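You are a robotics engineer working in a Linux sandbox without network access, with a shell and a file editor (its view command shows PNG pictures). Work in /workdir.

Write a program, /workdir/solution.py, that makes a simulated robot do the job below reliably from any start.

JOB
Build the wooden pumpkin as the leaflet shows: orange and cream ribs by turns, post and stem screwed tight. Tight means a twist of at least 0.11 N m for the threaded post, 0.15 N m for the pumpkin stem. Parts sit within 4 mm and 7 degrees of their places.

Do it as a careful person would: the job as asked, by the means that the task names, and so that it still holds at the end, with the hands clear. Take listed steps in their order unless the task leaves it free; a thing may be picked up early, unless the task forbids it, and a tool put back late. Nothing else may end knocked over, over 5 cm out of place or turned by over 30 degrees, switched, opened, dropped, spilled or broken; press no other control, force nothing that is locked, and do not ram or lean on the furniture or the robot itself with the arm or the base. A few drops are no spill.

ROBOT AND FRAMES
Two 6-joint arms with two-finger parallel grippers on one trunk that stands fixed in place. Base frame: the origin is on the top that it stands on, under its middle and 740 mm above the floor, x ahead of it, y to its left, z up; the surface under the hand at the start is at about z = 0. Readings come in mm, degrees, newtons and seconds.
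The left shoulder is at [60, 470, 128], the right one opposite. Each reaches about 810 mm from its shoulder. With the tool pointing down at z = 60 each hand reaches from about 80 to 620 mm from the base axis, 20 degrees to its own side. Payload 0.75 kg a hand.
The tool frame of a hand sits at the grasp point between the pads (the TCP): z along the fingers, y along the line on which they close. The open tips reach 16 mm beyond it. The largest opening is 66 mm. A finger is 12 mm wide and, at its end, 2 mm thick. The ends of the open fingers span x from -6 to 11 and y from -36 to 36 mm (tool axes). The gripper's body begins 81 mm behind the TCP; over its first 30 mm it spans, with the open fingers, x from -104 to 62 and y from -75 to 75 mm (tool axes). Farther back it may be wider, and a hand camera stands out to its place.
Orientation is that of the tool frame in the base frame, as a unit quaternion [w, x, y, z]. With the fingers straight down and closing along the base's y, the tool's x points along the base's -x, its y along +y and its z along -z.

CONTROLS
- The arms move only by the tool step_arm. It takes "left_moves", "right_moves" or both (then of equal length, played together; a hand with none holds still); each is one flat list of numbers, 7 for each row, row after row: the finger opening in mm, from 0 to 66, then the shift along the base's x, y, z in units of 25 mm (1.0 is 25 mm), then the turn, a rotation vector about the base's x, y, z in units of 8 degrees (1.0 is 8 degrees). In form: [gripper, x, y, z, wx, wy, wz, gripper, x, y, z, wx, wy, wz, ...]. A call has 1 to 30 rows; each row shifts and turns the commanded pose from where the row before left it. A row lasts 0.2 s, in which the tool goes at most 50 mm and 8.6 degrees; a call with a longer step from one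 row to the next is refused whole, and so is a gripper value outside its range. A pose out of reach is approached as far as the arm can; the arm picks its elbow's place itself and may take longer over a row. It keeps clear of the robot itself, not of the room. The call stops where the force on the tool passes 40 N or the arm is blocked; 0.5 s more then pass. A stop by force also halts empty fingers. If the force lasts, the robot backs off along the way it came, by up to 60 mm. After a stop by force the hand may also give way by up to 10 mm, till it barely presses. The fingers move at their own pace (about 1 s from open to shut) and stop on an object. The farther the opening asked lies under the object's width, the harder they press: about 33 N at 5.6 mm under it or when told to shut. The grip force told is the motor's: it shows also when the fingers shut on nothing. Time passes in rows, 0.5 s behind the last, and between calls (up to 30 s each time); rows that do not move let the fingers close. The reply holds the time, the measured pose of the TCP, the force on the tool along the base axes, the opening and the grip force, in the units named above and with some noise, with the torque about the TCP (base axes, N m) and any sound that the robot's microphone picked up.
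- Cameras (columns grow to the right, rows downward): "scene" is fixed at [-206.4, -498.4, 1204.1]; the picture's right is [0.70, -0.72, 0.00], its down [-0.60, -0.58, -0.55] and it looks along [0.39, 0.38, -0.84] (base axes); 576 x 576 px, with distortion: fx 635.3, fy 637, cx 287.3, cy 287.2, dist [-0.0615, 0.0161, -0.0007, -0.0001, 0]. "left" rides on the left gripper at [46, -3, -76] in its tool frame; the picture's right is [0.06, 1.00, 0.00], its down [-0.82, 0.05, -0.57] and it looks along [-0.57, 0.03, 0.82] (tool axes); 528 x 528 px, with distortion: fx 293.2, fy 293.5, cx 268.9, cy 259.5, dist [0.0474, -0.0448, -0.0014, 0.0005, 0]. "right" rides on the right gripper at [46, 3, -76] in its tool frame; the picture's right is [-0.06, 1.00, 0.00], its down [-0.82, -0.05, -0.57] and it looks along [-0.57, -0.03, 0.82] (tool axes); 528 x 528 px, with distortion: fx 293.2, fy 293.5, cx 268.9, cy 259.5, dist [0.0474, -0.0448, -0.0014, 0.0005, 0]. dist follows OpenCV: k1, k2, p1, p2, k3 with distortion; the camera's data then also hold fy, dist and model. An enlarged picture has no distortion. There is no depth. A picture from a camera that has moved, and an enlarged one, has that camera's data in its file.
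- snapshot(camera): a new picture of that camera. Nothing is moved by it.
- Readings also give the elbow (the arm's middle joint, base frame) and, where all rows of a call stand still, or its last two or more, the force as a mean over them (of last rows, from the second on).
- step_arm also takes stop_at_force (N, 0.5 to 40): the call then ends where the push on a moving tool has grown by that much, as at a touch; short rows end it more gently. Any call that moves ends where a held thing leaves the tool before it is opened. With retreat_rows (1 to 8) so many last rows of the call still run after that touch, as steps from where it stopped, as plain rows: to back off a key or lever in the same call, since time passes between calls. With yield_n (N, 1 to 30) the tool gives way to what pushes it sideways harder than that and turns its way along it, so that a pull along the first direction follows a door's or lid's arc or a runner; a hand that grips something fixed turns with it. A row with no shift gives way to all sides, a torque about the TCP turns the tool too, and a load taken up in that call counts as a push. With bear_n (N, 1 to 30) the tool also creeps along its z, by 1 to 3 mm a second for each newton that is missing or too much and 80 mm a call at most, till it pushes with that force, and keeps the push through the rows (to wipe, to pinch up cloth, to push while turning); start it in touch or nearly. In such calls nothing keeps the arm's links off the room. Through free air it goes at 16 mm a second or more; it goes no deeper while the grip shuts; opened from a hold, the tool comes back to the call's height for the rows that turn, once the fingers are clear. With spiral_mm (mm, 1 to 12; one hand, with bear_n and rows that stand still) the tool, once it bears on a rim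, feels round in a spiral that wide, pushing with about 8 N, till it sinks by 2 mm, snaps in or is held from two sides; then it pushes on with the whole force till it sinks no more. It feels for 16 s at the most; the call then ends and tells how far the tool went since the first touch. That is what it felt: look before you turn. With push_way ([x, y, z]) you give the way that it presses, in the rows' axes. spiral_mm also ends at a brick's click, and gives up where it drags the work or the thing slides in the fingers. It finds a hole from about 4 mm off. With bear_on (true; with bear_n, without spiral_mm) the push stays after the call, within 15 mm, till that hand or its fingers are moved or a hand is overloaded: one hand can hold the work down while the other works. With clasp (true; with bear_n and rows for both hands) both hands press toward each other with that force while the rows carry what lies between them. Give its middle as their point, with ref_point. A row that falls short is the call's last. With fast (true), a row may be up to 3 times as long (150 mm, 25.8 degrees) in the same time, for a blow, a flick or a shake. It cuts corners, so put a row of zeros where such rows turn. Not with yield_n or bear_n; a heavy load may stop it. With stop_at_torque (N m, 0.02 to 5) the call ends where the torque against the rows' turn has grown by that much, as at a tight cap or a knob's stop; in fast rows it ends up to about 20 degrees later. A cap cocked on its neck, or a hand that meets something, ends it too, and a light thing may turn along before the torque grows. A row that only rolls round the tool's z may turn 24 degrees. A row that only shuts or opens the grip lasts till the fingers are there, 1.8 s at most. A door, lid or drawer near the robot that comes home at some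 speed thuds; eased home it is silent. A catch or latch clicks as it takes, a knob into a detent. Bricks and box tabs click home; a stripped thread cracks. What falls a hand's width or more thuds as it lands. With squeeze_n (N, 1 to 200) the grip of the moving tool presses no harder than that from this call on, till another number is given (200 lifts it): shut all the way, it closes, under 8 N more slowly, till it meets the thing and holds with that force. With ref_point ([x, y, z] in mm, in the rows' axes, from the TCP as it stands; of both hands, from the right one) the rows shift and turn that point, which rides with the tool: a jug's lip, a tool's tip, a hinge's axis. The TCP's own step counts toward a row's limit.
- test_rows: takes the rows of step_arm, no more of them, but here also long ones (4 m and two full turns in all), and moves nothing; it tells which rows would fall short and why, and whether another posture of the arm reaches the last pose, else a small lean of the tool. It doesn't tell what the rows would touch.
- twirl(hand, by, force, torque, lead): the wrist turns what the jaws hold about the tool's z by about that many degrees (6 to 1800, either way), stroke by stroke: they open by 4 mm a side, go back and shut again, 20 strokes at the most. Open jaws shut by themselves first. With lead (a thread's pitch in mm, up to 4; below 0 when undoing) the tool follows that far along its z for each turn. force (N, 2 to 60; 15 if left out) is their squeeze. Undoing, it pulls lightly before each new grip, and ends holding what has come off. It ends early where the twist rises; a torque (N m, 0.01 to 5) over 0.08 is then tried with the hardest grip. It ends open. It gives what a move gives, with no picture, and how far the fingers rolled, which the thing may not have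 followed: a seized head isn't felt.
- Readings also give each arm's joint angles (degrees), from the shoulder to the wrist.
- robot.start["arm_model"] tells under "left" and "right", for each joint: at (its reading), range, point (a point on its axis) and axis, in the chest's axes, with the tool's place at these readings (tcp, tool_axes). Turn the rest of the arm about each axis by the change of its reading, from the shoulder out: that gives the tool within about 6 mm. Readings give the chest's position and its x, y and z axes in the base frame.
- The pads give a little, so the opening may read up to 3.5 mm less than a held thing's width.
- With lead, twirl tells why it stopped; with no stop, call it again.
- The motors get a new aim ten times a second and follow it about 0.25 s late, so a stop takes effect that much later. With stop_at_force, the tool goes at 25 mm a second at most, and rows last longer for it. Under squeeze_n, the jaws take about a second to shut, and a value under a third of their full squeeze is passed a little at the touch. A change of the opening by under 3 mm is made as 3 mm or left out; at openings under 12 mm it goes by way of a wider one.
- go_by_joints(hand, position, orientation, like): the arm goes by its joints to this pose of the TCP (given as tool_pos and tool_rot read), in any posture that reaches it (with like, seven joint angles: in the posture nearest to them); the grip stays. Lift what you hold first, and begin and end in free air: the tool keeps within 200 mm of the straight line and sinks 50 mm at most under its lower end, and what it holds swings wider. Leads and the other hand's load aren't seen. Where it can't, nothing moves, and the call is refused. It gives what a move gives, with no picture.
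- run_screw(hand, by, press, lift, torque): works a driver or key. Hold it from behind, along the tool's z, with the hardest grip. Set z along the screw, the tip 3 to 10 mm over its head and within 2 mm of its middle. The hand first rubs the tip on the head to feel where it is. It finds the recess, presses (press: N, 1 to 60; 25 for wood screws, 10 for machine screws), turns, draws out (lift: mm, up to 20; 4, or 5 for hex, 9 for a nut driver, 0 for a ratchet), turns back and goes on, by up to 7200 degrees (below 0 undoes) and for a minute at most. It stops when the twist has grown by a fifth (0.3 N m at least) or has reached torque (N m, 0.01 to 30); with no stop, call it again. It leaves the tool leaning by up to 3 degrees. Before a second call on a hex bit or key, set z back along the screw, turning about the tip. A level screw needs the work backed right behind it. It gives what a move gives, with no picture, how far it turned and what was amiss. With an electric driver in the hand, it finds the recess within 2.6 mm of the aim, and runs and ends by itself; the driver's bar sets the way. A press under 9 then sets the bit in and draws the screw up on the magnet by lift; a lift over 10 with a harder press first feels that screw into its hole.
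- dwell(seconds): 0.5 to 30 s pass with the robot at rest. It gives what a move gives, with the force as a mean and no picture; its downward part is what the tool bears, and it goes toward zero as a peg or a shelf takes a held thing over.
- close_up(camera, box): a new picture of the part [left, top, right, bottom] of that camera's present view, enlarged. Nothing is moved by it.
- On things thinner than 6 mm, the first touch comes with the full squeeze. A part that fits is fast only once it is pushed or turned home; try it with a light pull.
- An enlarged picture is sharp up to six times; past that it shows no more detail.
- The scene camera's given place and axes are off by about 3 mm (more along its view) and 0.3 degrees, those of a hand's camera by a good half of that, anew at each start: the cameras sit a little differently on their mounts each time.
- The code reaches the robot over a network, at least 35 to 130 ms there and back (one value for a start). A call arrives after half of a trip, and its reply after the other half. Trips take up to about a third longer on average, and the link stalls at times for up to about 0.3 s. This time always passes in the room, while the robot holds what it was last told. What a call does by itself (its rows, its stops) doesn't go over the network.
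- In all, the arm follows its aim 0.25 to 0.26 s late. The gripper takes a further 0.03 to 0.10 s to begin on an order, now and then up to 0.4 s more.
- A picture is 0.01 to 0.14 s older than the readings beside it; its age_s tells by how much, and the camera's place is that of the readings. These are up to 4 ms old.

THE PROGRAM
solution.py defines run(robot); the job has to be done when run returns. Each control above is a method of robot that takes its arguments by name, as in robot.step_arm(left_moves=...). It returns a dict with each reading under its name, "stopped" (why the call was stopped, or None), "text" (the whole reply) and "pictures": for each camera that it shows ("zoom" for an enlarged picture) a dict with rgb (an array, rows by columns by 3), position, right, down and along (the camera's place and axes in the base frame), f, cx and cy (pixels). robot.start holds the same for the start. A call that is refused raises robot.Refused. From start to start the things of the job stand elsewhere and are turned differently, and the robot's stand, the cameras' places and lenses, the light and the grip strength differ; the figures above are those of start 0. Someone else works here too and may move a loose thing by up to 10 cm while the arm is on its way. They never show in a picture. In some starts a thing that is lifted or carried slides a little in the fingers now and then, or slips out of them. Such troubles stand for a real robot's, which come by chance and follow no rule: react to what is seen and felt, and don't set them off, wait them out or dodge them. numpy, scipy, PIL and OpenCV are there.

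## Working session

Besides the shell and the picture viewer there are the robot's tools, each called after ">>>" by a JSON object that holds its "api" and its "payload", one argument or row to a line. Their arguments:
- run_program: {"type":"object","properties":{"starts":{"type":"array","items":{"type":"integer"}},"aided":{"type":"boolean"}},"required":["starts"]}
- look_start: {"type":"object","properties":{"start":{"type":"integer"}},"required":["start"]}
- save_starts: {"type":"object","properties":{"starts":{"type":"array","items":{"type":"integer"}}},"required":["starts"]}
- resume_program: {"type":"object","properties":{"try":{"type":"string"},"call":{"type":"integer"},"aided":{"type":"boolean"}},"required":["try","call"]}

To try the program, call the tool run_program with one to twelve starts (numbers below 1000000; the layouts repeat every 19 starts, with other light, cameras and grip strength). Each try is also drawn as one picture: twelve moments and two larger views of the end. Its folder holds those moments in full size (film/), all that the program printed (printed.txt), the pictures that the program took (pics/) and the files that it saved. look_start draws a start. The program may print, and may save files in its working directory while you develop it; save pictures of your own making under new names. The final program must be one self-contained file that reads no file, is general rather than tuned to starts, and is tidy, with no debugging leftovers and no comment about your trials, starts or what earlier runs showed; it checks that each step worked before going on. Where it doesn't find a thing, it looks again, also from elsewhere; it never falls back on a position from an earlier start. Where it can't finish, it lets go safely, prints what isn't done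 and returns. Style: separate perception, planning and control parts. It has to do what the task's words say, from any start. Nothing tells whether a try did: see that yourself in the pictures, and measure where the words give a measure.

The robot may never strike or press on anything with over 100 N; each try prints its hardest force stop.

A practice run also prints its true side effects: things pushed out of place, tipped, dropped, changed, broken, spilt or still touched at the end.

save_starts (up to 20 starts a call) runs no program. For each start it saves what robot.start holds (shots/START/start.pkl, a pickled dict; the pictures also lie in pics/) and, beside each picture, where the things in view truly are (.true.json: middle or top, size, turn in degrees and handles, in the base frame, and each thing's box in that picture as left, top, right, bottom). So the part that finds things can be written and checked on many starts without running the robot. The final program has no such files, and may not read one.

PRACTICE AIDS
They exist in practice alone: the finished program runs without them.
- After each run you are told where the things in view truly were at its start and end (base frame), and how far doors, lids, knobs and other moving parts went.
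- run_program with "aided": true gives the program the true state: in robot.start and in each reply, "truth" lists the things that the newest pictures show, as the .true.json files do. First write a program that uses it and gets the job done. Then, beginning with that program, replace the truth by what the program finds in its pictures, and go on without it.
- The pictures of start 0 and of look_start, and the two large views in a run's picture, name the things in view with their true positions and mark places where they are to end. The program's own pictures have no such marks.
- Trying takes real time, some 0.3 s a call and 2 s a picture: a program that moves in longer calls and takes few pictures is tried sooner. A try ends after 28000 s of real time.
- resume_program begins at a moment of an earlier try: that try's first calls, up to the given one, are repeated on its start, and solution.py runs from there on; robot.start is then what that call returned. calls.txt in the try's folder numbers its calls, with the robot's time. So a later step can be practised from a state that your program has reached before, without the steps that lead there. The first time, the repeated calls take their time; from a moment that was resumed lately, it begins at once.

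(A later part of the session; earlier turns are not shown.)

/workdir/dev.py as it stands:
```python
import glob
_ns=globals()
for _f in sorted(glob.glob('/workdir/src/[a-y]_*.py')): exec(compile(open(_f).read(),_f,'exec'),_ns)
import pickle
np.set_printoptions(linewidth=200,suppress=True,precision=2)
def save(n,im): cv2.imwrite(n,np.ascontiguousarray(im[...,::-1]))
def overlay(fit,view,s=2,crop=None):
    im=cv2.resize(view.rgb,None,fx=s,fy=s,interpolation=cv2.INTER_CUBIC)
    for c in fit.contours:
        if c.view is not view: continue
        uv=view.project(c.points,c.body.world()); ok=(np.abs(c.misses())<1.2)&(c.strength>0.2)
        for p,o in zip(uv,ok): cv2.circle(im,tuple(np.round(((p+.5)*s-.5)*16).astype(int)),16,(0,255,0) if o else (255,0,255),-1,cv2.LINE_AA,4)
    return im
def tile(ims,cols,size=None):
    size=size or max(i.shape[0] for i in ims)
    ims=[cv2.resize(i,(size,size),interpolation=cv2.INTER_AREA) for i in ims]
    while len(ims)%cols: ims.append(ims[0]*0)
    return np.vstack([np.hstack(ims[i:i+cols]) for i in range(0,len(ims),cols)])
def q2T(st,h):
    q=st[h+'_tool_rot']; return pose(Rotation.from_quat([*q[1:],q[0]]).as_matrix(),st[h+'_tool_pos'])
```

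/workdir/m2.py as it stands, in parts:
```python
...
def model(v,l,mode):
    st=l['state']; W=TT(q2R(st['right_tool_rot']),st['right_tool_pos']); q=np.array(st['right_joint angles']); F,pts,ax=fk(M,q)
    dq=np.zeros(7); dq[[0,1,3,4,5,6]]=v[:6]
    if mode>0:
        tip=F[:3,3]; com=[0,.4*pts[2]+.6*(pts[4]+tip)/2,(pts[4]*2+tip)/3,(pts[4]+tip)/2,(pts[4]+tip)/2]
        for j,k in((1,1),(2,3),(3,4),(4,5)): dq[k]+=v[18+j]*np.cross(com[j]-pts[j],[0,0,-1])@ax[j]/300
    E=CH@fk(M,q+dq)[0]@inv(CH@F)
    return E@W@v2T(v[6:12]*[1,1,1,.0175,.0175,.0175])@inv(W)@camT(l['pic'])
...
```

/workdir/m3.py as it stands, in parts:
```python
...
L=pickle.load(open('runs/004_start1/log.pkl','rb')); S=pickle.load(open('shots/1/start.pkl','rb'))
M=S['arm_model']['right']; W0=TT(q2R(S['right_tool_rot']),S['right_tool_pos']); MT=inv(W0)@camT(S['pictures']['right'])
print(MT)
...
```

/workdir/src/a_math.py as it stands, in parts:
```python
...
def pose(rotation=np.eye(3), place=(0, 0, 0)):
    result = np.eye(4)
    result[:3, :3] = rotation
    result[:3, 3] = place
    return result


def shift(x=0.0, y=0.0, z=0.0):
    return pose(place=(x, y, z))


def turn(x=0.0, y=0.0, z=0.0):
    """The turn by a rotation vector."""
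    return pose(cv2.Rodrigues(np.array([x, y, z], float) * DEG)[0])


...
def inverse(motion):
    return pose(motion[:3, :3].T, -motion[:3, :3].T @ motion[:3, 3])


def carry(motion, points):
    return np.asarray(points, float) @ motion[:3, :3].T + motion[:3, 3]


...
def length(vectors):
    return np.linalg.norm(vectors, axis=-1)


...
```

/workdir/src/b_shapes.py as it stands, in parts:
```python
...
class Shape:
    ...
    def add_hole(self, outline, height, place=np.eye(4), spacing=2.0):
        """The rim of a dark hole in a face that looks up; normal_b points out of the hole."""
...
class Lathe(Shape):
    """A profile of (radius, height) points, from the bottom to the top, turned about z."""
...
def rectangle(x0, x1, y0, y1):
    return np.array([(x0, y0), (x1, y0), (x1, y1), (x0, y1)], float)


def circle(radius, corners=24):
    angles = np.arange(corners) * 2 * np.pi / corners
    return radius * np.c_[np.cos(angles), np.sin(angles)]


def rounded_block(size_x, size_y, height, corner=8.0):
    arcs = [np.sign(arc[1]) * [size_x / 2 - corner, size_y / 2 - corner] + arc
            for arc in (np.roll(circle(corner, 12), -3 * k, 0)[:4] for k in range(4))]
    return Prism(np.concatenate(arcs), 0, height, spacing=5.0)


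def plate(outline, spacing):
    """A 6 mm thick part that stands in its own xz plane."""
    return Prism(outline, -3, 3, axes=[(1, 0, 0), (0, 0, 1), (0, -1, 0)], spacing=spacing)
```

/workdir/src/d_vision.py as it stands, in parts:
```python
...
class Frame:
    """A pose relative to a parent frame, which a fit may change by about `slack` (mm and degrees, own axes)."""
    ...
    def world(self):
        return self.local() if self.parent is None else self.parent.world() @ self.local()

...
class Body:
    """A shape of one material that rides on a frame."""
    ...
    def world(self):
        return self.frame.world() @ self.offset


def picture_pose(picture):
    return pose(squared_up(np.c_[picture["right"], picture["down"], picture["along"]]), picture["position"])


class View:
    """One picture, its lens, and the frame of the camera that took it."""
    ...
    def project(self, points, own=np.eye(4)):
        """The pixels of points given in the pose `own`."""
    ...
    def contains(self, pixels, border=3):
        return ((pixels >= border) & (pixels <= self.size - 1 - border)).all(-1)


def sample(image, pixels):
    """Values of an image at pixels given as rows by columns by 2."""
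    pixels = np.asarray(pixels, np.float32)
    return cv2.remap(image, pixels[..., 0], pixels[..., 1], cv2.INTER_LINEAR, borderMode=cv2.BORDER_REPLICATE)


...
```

View /workdir/v/a.png

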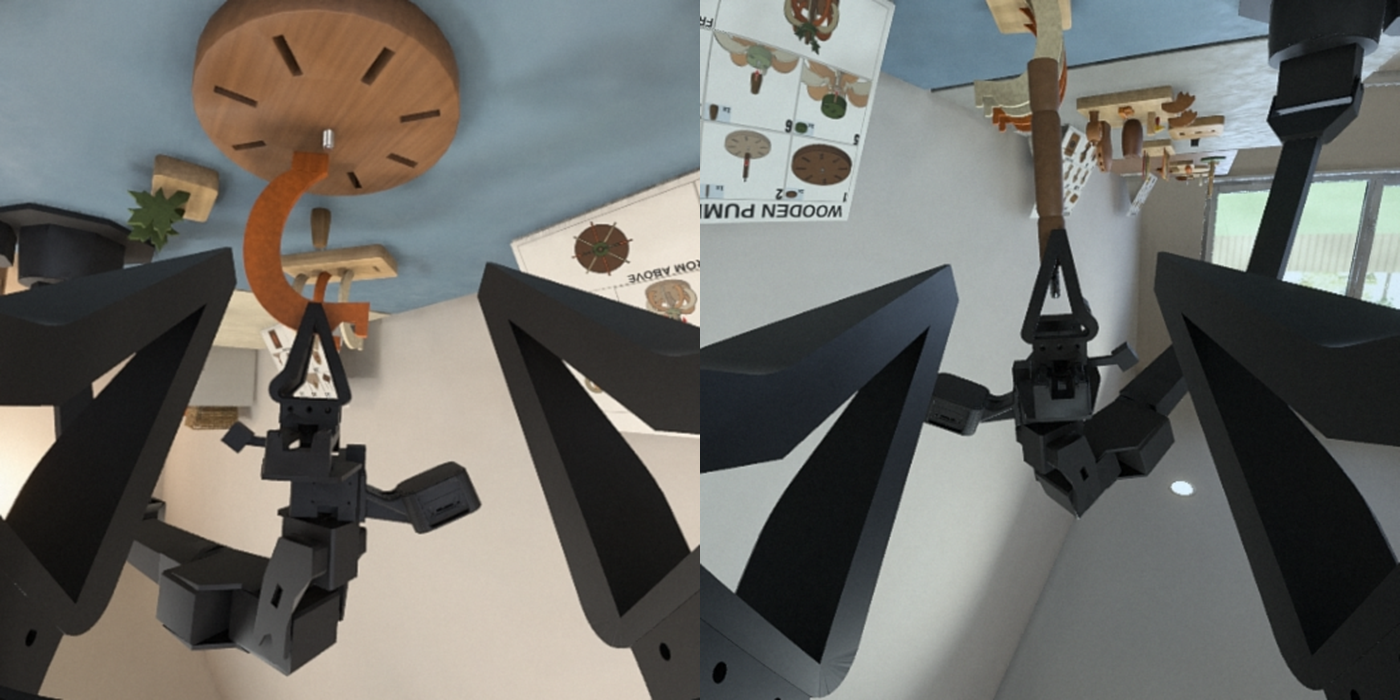

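```bash
cd /workdir; cat > src/c_kit.py <<'EOF'
# =====================================================================================
# The kit. Ribs and leaves have their origin on the tenon's shoulder and x pointing outward,
# the base has its origin in the middle of its top, and all else in the middle of its foot.
# =====================================================================================

BASE_TOP, SLOT_RADIUS, STUD_HEIGHT = 24.0, 70.0, 14.0
POST_WOOD, POST_HEIGHT = 126.0, 150.0
CROWN_SEAT, CROWN_HEIGHT, LEAF_RADIUS = 116.0, 21.0, 21.0
RIB_TENON, LEAF_TENON = 16.0, 12.0
HOLDER_TOP, HOLDER_PITCH, POST_FOOT = 22.0, 44.0, 6.0
THREAD_LEAD = 1.25
POST_TWIST, STEM_TWIST = 0.11, 0.15

BASE = Lathe([(97.4, -BASE_TOP + 1), (97.4, 0)], spacing=5.0)
for _slot in range(8):
    BASE.add_hole(rectangle(SLOT_RADIUS - 14.3, SLOT_RADIUS + 14.3, -3.3, 3.3), 0, turn(z=45 * _slot))
STUD = Lathe([(3.9, 0), (3.9, STUD_HEIGHT - 1), (2.9, STUD_HEIGHT)], spacing=1.5, sides=24)
POST = Lathe([(10, 0), (10, 23), (8.7, 28), (10, 33), (10, 88), (8.7, 93), (10, 98), (10, POST_WOOD)], spacing=2.0)
POST_STUD = Lathe([(3.9, POST_WOOD), (3.9, POST_HEIGHT - 1), (2.9, POST_HEIGHT)], spacing=1.5, sides=24)
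CROWN = Lathe([(29, 0), (29, CROWN_HEIGHT)], spacing=2.0).add_hole(circle(4.6), CROWN_HEIGHT)
for _slot in range(2):
    CROWN.add_hole(rectangle(LEAF_RADIUS - 4.9, LEAF_RADIUS + 4.9, -3.3, 3.3), CROWN_HEIGHT, turn(z=180 * _slot), 1.0)
STEM = Lathe([(12.2, 0), (12.2, 11), (10.3, 28), (7.8, 44)], spacing=1.5)
RIB = plate([
    (13, -15.6), (13.9, -14.7), (13.9, 0.2), (22.1, 6), (29.1, 13.4), (34.6, 22.1), (38.7, 31.6), (41.4, 41.3),
    (42.7, 51.5), (42.9, 61.8), (41.9, 72.1), (39.7, 82), (36.1, 91.6), (31.3, 100.4), (25, 108.3), (17.9, 115),
    (9.5, 120.6), (0, 125), (-10, 127.5), (-20.3, 127.8), (-30, 124.4), (-36.6, 115.8), (-46.9, 115.8),
    (-46.9, 123.2), (-49, 125.8), (-56, 125.8), (-56, 100.4), (-35, 102.8), (-25.2, 103.5), (-14.5, 103),
    (-4.5, 100), (3.8, 93.8), (10.1, 85.1), (14.3, 75.2), (16.4, 64.9), (16.6, 54.1), (15.3, 43.4), (12.4, 32.8),
    (7.9, 22.8), (2.1, 13.6), (-5.1, 5.9), (-13.9, -0.3), (-13.9, -14.7), (-13, -15.6)], spacing=2.5)
LEAF = plate([
    (3.5, -12), (4.5, -11), (4.5, 0), (6.6, 0), (15.1, 13.8), (18.3, 10.7), (21.6, 1.4), (26.2, 9.8), (25.8, 14.6),
    (35.7, 10.4), (37.6, 13.8), (49.2, 15.3), (41.4, 20.8), (41.2, 24.6), (32.1, 27.6), (43.6, 32.9), (41.2, 36),
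    (45.6, 47.1), (34.1, 44.1), (31.3, 47.2), (24.7, 37.1), (22.9, 45.4), (19.4, 46), (14.5, 55.2), (11.3, 43.3),
    (7.7, 41.8), (10.9, 31.4), (6.1, 32.4), (-2.3, 28.9), (6.1, 24.6), (8.7, 21), (-3.9, 7.5), (-5.6, 0),
    (-4.5, 0), (-4.5, -11), (-3.5, -12)], spacing=1.5)
LONG_RACK, SHORT_RACK = rounded_block(100, 220, HOLDER_TOP), rounded_block(100, 180, HOLDER_TOP)
LEAF_BLOCK = rounded_block(60, 90, HOLDER_TOP)


EOF
cat > tr.py <<'EOF'
from dev import *
import json
def truth_of(s):
    T=[]
    for f in glob.glob(f'/workdir/shots/{s}/pics/*.true.json'):
        for t in json.load(open(f))['things']:
            if not any(t['name']==u['name'] and t['centre']==u['centre'] for u in T): T.append(t)
    return T
def true_pose(t):
    W=shift(*t['centre'])@turn(z=t['yaw']); n=t['name']
    if 'base' in n: return W@shift(z=5)
    if 'rack' in n or 'block' in n: return W@turn(z=-90)@shift(z=-11)
    if 'rib' in n: return W@shift(6.3,0,-56)
    if 'leaf' in n: return W@turn(y=t['tilt'])@shift(-22,0,-21.6)
    return W@shift(z=-t['size'][2]/2)
KIND={'round pumpkin base':(BASE,'walnut'),'orange rib':(RIB,'orange'),'cream rib':(RIB,'cream'),'green crown':(CROWN,'green'),'wooden leaf':(LEAF,'green'),'threaded post':(POST,'walnut'),'pumpkin stem':(STEM,'bark'),'short rib rack':(SHORT_RACK,'pine'),'long rib rack':(LONG_RACK,'pine'),'leaf block':(LEAF_BLOCK,'pine')}
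def true_bodies(T): return [Body(KIND[t['name']][0],Frame(true_pose(t)),KIND[t['name']][1]) for t in T if t['name'] in KIND]
def start(s): return pickle.load(open(f'/workdir/shots/{s}/start.pkl','rb'))
EOF
cat > m12.py <<'EOF'
from tr import *
ims=[]
for s in range(19):
    p=start(s)['pictures']['scene']; v=View(p,Frame(picture_pose(p)))
    X,Y=np.meshgrid(np.arange(800,-100,-2.5),np.arange(600,-600,-2.5),indexing='ij')
    uv=v.project(np.stack([X,Y,0*X],-1)); im=sample(v.rgb,uv).copy()
    im[np.abs(X-500)<1.3]=(255,0,0); im[np.abs(Y)<1.3]=(255,0,0)
    for b in true_bodies(truth_of(s)):
        if b.material=='pine':
            c=carry(b.world(),b.shape.facets[0][0]); cv2.polylines(im,[np.c_[(600-c[:,1])/2.5,(800-c[:,0])/2.5].astype(np.int32)],True,(255,255,0))
    cv2.putText(im,str(s),(5,20),0,.7,(255,255,0),2); ims.append(im)
ims.append(ims[0]*0)
save('v/a.png',np.vstack([np.hstack(ims[i:i+4]) for i in range(0,20,4)]))
EOF
python m12.py
```

```text
(no output)
```

View /workdir/v/a.png

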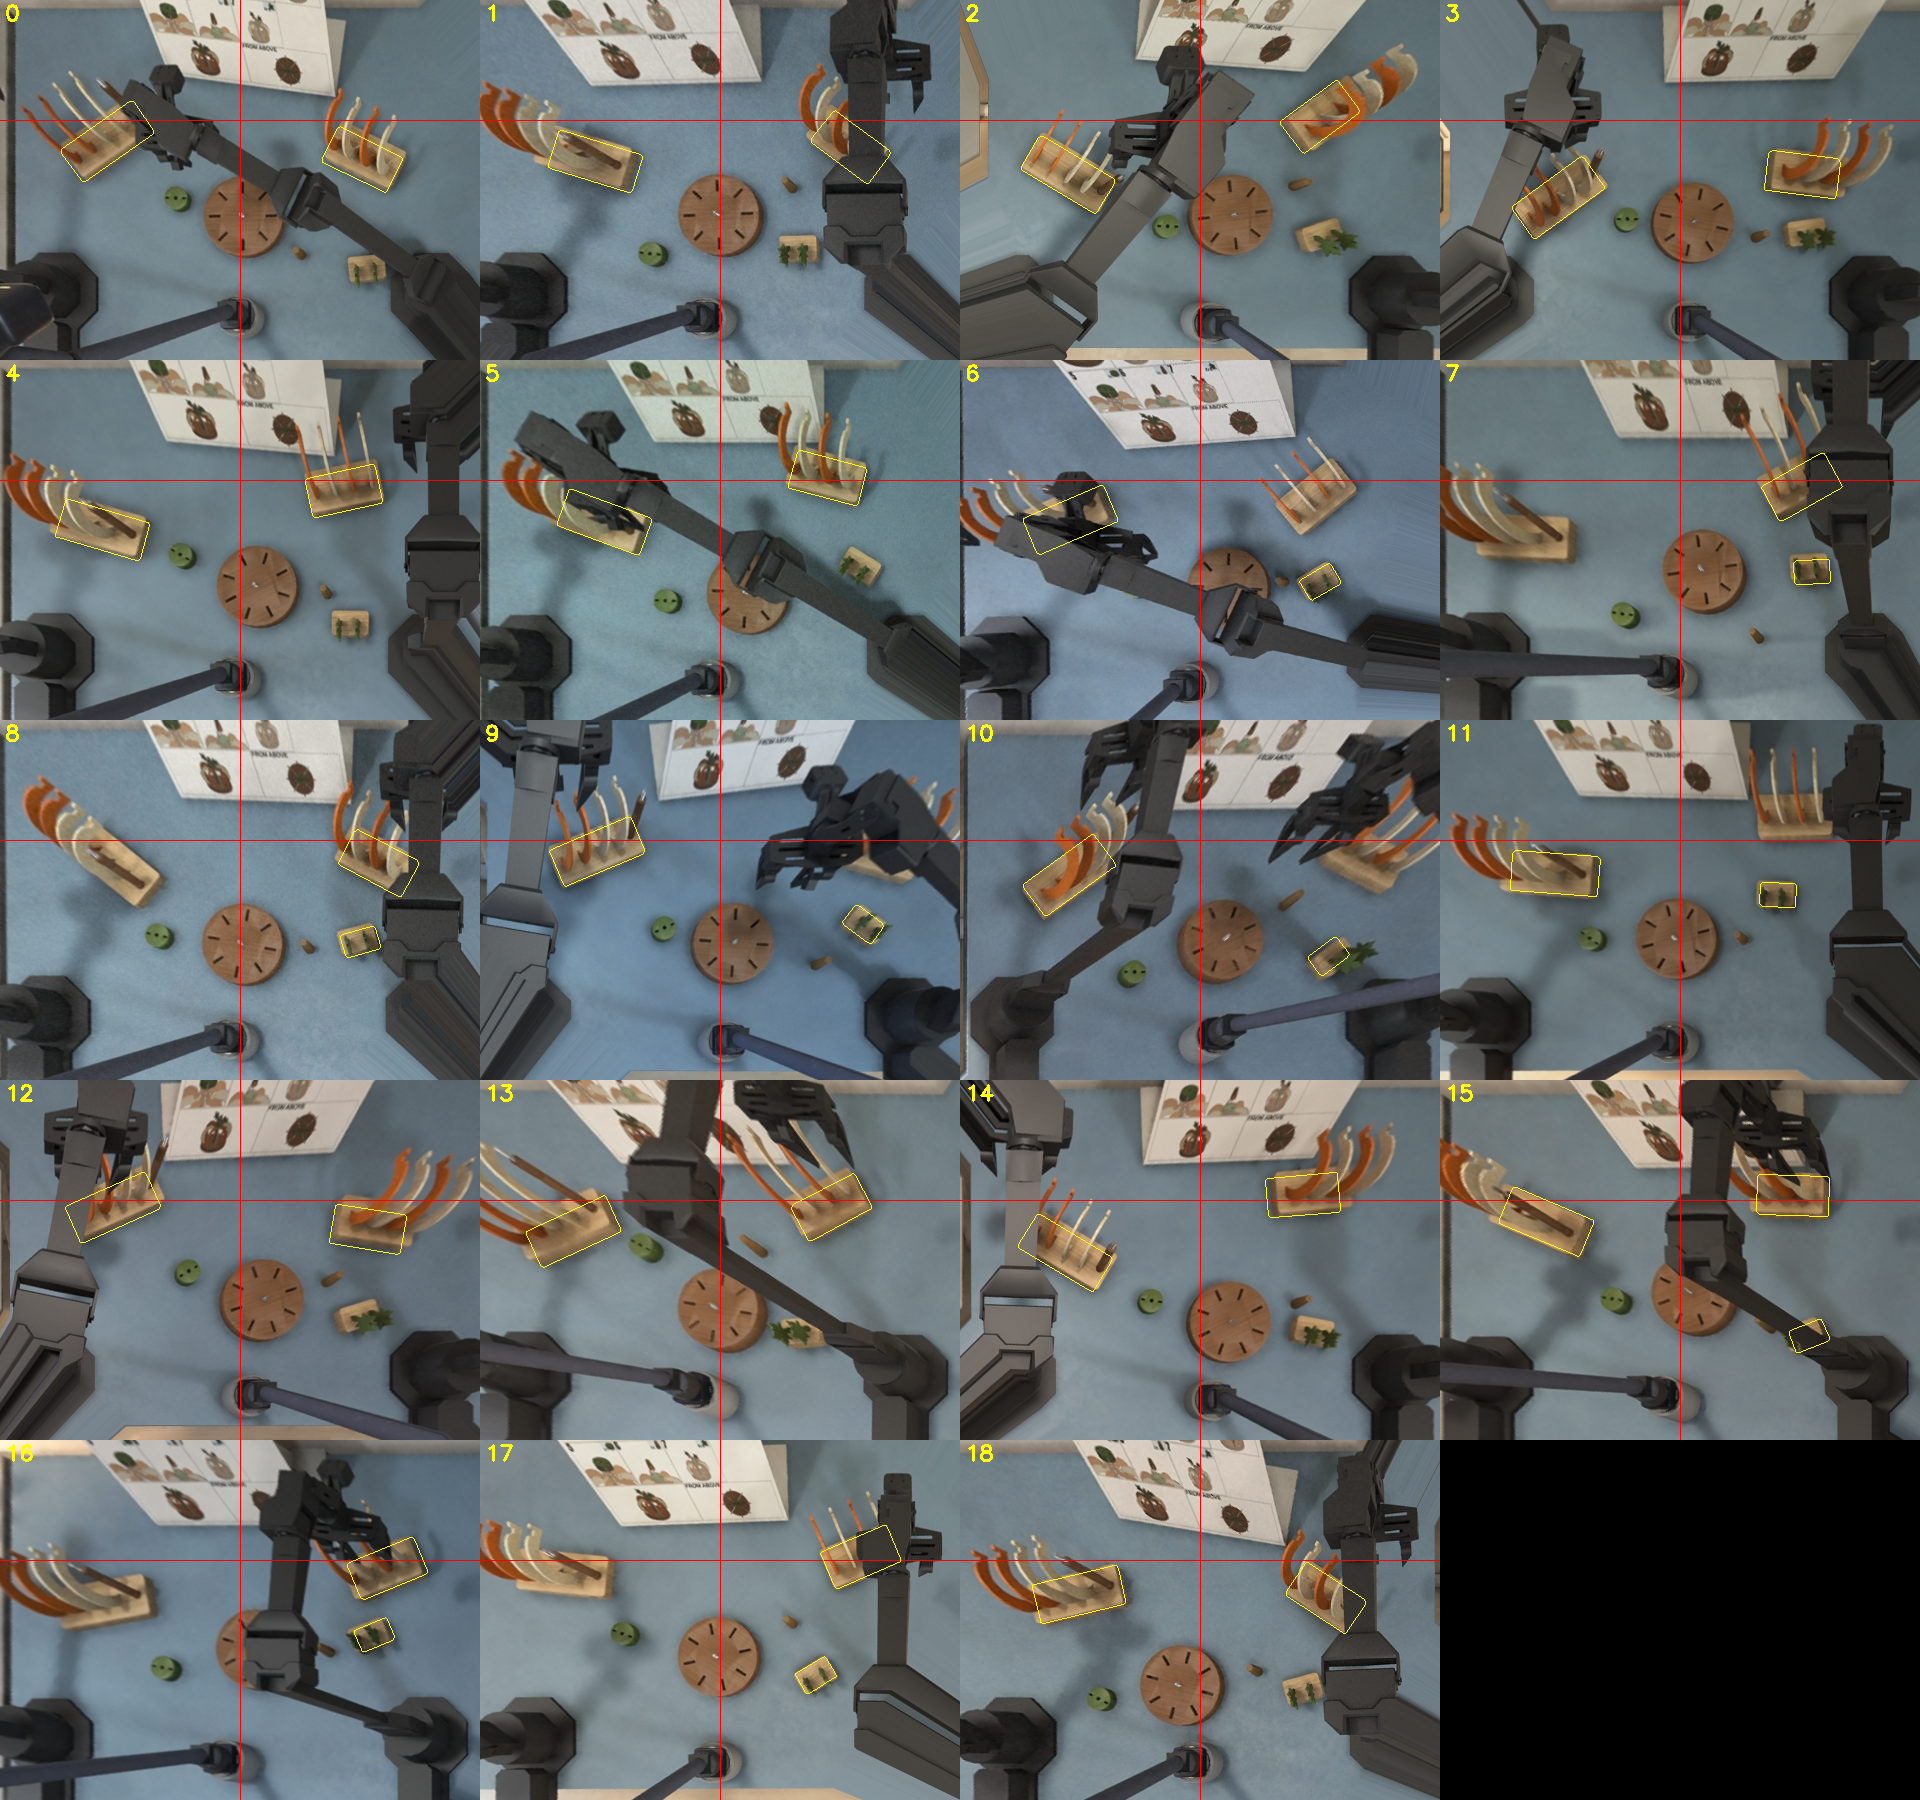

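```bash
cd /workdir; cat > m13.py <<'EOF'
from tr import *
def silhouette(view,body):
    im=np.zeros(view.rgb.shape[:2],np.uint8); own=body.world()
    for group in body.shape.facets:
        for poly in np.round(view.project(group,own)*16).astype(np.int32): cv2.fillPoly(im,[poly],1,shift=4)
    return im
def table_colour(v):
    X,Y=np.mgrid[60:560:10,-560:560:10]; P=np.stack([X,Y,0*X],-1).reshape(-1,3); uv=v.project(P); ok=v.contains(uv)&(carry(inverse(v.frame.world()),P)[:,2]>0)
    f=sample(v.features,uv[ok][None])[0]; b=f[:,2]-f[:,1]; f=f[b>.6*np.percentile(b,90)]
    return np.median(f,0)
R={}
for s in range(19):
    S=start(s); B=true_bodies(truth_of(s))
    for cam,p in S['pictures'].items():
        v=View(p,Frame(picture_pose(p))); tc=table_colour(v); R.setdefault(('table',cam),[]).append(tc)
        eye=v.eye(); lab=np.zeros(v.rgb.shape[:2],np.uint8)
        order=sorted(range(len(B)),key=lambda i:(B[i].material!='pine',-length(B[i].world()[:3,3]-eye)))
        for i in order:
            if carry(inverse(v.frame.world()),B[i].world()[:3,3])[2]>100: lab[silhouette(v,B[i])>0]=i+1
        warm=((v.features[...,2]-tc[2])<-.25).astype(np.float32); m=(lab>0).astype(np.float32); n=25
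        c=cv2.matchTemplate(np.pad(warm-.5,n),m,cv2.TM_CCORR); dy,dx=np.array(np.unravel_index(c.argmax(),c.shape))-n
        lab=np.roll(lab,(dy,dx),(0,1))
        for i,b in enumerate(B):
            m=cv2.erode((lab==i+1).astype(np.uint8),np.ones((3,3)))>0; m&=warm>0
            if m.sum()>40: R.setdefault((b.material+('_post' if b.shape is POST else '_leaf' if b.shape is LEAF else ''),cam[0]=='s'),[]).append(np.percentile(v.features[m]-tc,[50,15,85],axis=0))
for k in sorted(R,key=str):
    a=np.array(R[k])
    if k[0]=='table': print(k,a.mean(0),a.std(0),a.min(0),a.max(0))
    else: print(k,len(a),np.median(a[:,0],0),'between',a[:,0].std(0),'within',np.median(a[:,2]-a[:,1],0)/2)
EOF
python m13.py
```

```text
('bark', False) 3 [-0.65  0.34 -0.42] between [0.19 0.01 0.02] within [0.2  0.02 0.04]
('bark', True) 18 [-0.48  0.34 -0.42] between [0.1  0.01 0.02] within [0.22 0.03 0.07]
('cream', False) 63 [-0.03  0.25 -0.29] between [0.19 0.09 0.07] within [0.18 0.03 0.03]
('cream', True) 71 [-0.    0.25 -0.29] between [0.11 0.03 0.02] within [0.12 0.02 0.02]
('green', False) 15 [-0.24  0.   -0.5 ] between [0.16 0.02 0.05] within [0.13 0.02 0.06]
('green', True) 18 [-0.22  0.01 -0.5 ] between [0.06 0.01 0.03] within [0.25 0.02 0.07]
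('green_leaf', True) 37 [-0.64  0.06 -0.52] between [0.14 0.04 0.04] within [0.16 0.06 0.06]
('orange', False) 63 [-0.38  0.66 -0.62] between [0.19 0.12 0.14] within [0.2  0.09 0.17]
('orange', True) 76 [-0.47  0.71 -0.76] between [0.19 0.06 0.14] within [0.16 0.08 0.17]
('pine', False) 37 [ 0.04  0.31 -0.36] between [0.13 0.01 0.01] within [0.2  0.02 0.03]
('pine', True) 39 [-0.    0.31 -0.36] between [0.1  0.01 0.01] within [0.2  0.02 0.03]
('table', 'left') [ 4.88 -0.12  0.06] [0.1  0.04 0.04] [ 4.65 -0.23  0.01] [ 5.11 -0.05  0.17]
('table', 'right') [ 4.85 -0.13  0.06] [0.11 0.04 0.04] [ 4.66 -0.22  0.01] [ 5.07 -0.05  0.13]
('table', 'scene') [ 4.87 -0.13  0.06] [0.07 0.03 0.03] [ 4.75 -0.21  0.02] [ 5.   -0.09  0.14]
('walnut', False) 11 [-0.25  0.4  -0.33] between [0.16 0.01 0.02] within [0.14 0.02 0.04]
('walnut', True) 19 [-0.19  0.41 -0.35] between [0.03 0.02 0.02] within [0.1  0.03 0.04]
('walnut_post', False) 18 [-0.67  0.39 -0.35] between [0.28 0.04 0.02] within [0.18 0.03 0.04]
('walnut_post', True) 18 [-0.62  0.41 -0.38] between [0.06 0.03 0.02] within [0.14 0.03 0.05]
```

```bash
cd /workdir; cat > src/g_kinematics.py <<'EOF'
# =====================================================================================
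# Planning: the arm's kinematics
# =====================================================================================

def spins(axis, angles):
    """Poses that turn by these angles about y (axis 1) or z (axis 2)."""
    a, b = (axis + 1) % 3, (axis + 2) % 3
    result = np.zeros(np.shape(angles) + (4, 4))
    result[..., axis, axis] = result[..., 3, 3] = 1
    result[..., a, a] = result[..., b, b] = np.cos(angles * DEG)
    result[..., b, a] = np.sin(angles * DEG)
    result[..., a, b] = -result[..., b, a]
    return result


class Chain:
    """Waist, shoulder, elbow and a three-joint wrist. The methods take one posture or pose, or many."""
    AXES = (2, 1, 1, 2, 1, 2)
    INWARD_LIMIT, LEAST_BEND, LEAST_WRIST_BEND = 74.5, 20.0, 20.0

    def __init__(self, model, chest):
        self.used = [k for k, axis in enumerate(model["axis"]) if any(axis)]
        points = np.array(model["point"])[self.used] + chest
        self.shoulder = points[1]
        waist, lean = np.array(model["at"])[self.used[:2]]
        self.upper = (points[2] - points[1]) @ (turn(z=waist) @ turn(y=lean))[:3, :3] * [1, 0, 1]
        self.fore, self.palm = length(points[4] - points[2]), length(model["tcp"] + chest - points[4])
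        self.steps = [shift(*self.shoulder), np.eye(4), shift(*self.upper), shift(z=self.fore), np.eye(4),
                      shift(z=self.palm)]
        self.outward = np.sign(self.shoulder[1])
        self.low, self.high = (np.array(model["range"])[self.used] + [4, -4]).T
        self.low[0], self.high[0] = sorted([-self.outward * self.INWARD_LIMIT, self.outward * 100])
        self.low[2], self.low[4] = self.LEAST_BEND, self.LEAST_WRIST_BEND

    def links(self, joints):
        """The poses of the six links; the last one is the tool's."""
        result, link = [], np.eye(4)
        for axis, step, angles in zip(self.AXES, self.steps, np.moveaxis(np.asarray(joints, float), -1, 0)):
            link = link @ step @ spins(axis, angles)
            result.append(link)
        return np.stack(result, -3)

    def tool(self, joints):
        return self.links(joints)[..., 5, :, :]

    def solve(self, tools):
        """The joints for poses of the tool, with the elbow up. Poses out of reach give a stretched arm."""
        wrist = tools[..., :3, 3] - self.palm * tools[..., :3, 2] - self.shoulder
        upper, crook, span = length(self.upper), np.arctan2(self.upper[0], self.upper[2]), length(wrist)
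        bend = np.arccos(np.clip((span ** 2 - upper ** 2 - self.fore ** 2) / (2 * upper * self.fore), -1, 1))
        lean = (np.arctan2(length(wrist[..., :2]), wrist[..., 2])
                - np.arctan2(self.fore * np.sin(bend), upper + self.fore * np.cos(bend)))
        waist = np.arctan2(wrist[..., 1], wrist[..., 0])
        rest = np.swapaxes(spins(2, waist / DEG) @ spins(1, (lean + bend) / DEG), -1, -2) @ tools
        return np.stack([waist, lean - crook, bend + crook, np.arctan2(rest[..., 1, 2], rest[..., 0, 2]),
                         np.arccos(np.clip(rest[..., 2, 2], -1, 1)),
                         np.arctan2(rest[..., 2, 1], -rest[..., 2, 0])], -1) / DEG

    def room(self, joints):
        """How many degrees the nearest joint is from its limit."""
        return np.minimum(joints - self.low, self.high - joints).min(-1)

    def axes(self, links):
        return np.stack([links[..., k, :3, axis] for k, axis in enumerate(self.AXES)], -2)

    def loads(self, joints):
        """The torque of the arm's weight on each joint, in N m."""
        links = self.links(joints)
        places, result = links[..., :3, 3], 0
        gripper = (places[..., 4, :] + places[..., 5, :]) / 2
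        for place, weight, bearers in ((places[..., 2, :], 8, 2), (places[..., 4, :], 6, 3), (gripper, 8, 5)):
            moments = np.cross(place[..., None, :] - places, -weight * UP / 1000)
            result = result + (moments * self.axes(links)).sum(-1) * (np.arange(6) < bearers)
        return result


EOF
cat > m14.py <<'EOF'
from tr import *
S=start(1); C={h:Chain(S['arm_model'][h],np.array(S['chest position'])) for h in('left','right')}
for h in C: print(C[h].shoulder,C[h].upper,C[h].fore,C[h].palm,C[h].solve(q2T(S,h)),S[h+'_joint angles'])
for s in (0,5,9): 
    S2=start(s); c=Chain(S2['arm_model']['left'],np.array(S2['chest position'])); print(c.shoulder,c.upper,c.fore,c.palm,c.solve(q2T(S2,'left')),S2['left_joint angles'])
for h in C:
  X=[];Y=[];D=[]
  for r in('004','005','006'):
    prev=None
    for l in pickle.load(open(f'runs/{r}_start1/log.pkl','rb')):
        if l['name']!='step_arm': continue
        q=C[h].solve(q2T(l['reply'],h)); p,R=l['cmd'][h]; qc=C[h].solve(pose(R,p))
        if l['reply']['stopped'] or any('out of reach' in a for a in l['reply']): break
        if prev is not None and h+'_moves' in l['args'] and l['reply'][h+'_finger_force']<5: X.append(C[h].loads(q)); Y.append(qc-q); D.append(q-prev)
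        prev=q
  X,Y,D=map(np.array,(X,Y,D))
  for j in range(6):
    m=(np.abs(D[:,j])>.4)&(np.abs(Y[:,j])<3); A=np.c_[X[m,j],np.sign(D[m,j]),np.ones(m.sum())]; c=np.linalg.lstsq(A,Y[m,j],rcond=None)[0]; print(h,j,m.sum(),c.round(3),np.std(Y[m,j]-A@c).round(2),X[m,j].min().round(1),X[m,j].max().round(1))
EOF
python m14.py
```

```text
[ 60.  470.1 128. ] [ 67.99   0.   297.68] 299.9963333109257 199.82745056673272 [-25.65 -17.19  91.1    0.07 107.01 -25.51] [25.6, -15.6, 0.0, 89.6, 0.0, 107.0, 25.5]
[  60.  -469.9  128. ] [ 59.58  -0.   299.99] 300.02439900781405 199.73807849281016 [ 0.03 -3.66 99.25  0.   85.56  0.26] [0.0, -3.7, 0.0, 99.3, 0.0, 85.5, 0.2]
[ 59.9 470.1 127.9] [ 58.19  -0.   300.08] 300.0058832756451 199.74331027596395 [-6.21 -0.16 86.98  0.1  94.35 -6.32] [6.2, -0.4, 0.0, 87.3, -0.1, 94.3, 6.3]
[ 60.  470.2 128.2] [ 63.98   0.   298.73] 299.9467286035972 199.7373525407804 [-16.21 -17.62  98.25   0.04 100.45 -16.2 ] [16.2, -16.7, 0.0, 97.5, -0.1, 100.4, 16.2]
[ 59.8 469.9 128. ] [ 58.62  -0.   300.2 ] 299.97908260410424 199.73307187343806 [-10.85  -8.42  81.53   0.03 107.94 -10.84] [10.8, -8.6, 0.0, 81.7, 0.1, 108.0, 10.8]
left 0 4 [ 0.    0.17 -0.17] 0.19 0.0 0.0
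left 1 3 [ 0.34  0.14 -0.91] 0.0 2.9 3.8
left 2 5 [-0.26  0.53  0.77] 0.08 4.5 4.8
left 3 6 [12.37  1.37 -1.63] 0.48 0.1 0.3
left 4 5 [-0.33  0.37 -0.37] 0.11 -0.3 0.3
left 5 7 [ 0.    0.87 -0.22] 0.73 0.0 0.0
right 0 30 [0.   0.29 0.23] 0.35 0.0 0.0
right 1 44 [-0.14  0.53  0.63] 0.47 4.0 9.4
right 2 65 [-0.76  0.46  2.67] 0.53 3.4 4.3
right 3 41 [-0.45  0.2   0.01] 0.62 -0.3 0.2
right 4 69 [0.91 0.3  0.13] 0.55 -0.2 0.4
right 5 52 [0.   0.33 0.1 ] 0.41 0.0 0.0
```

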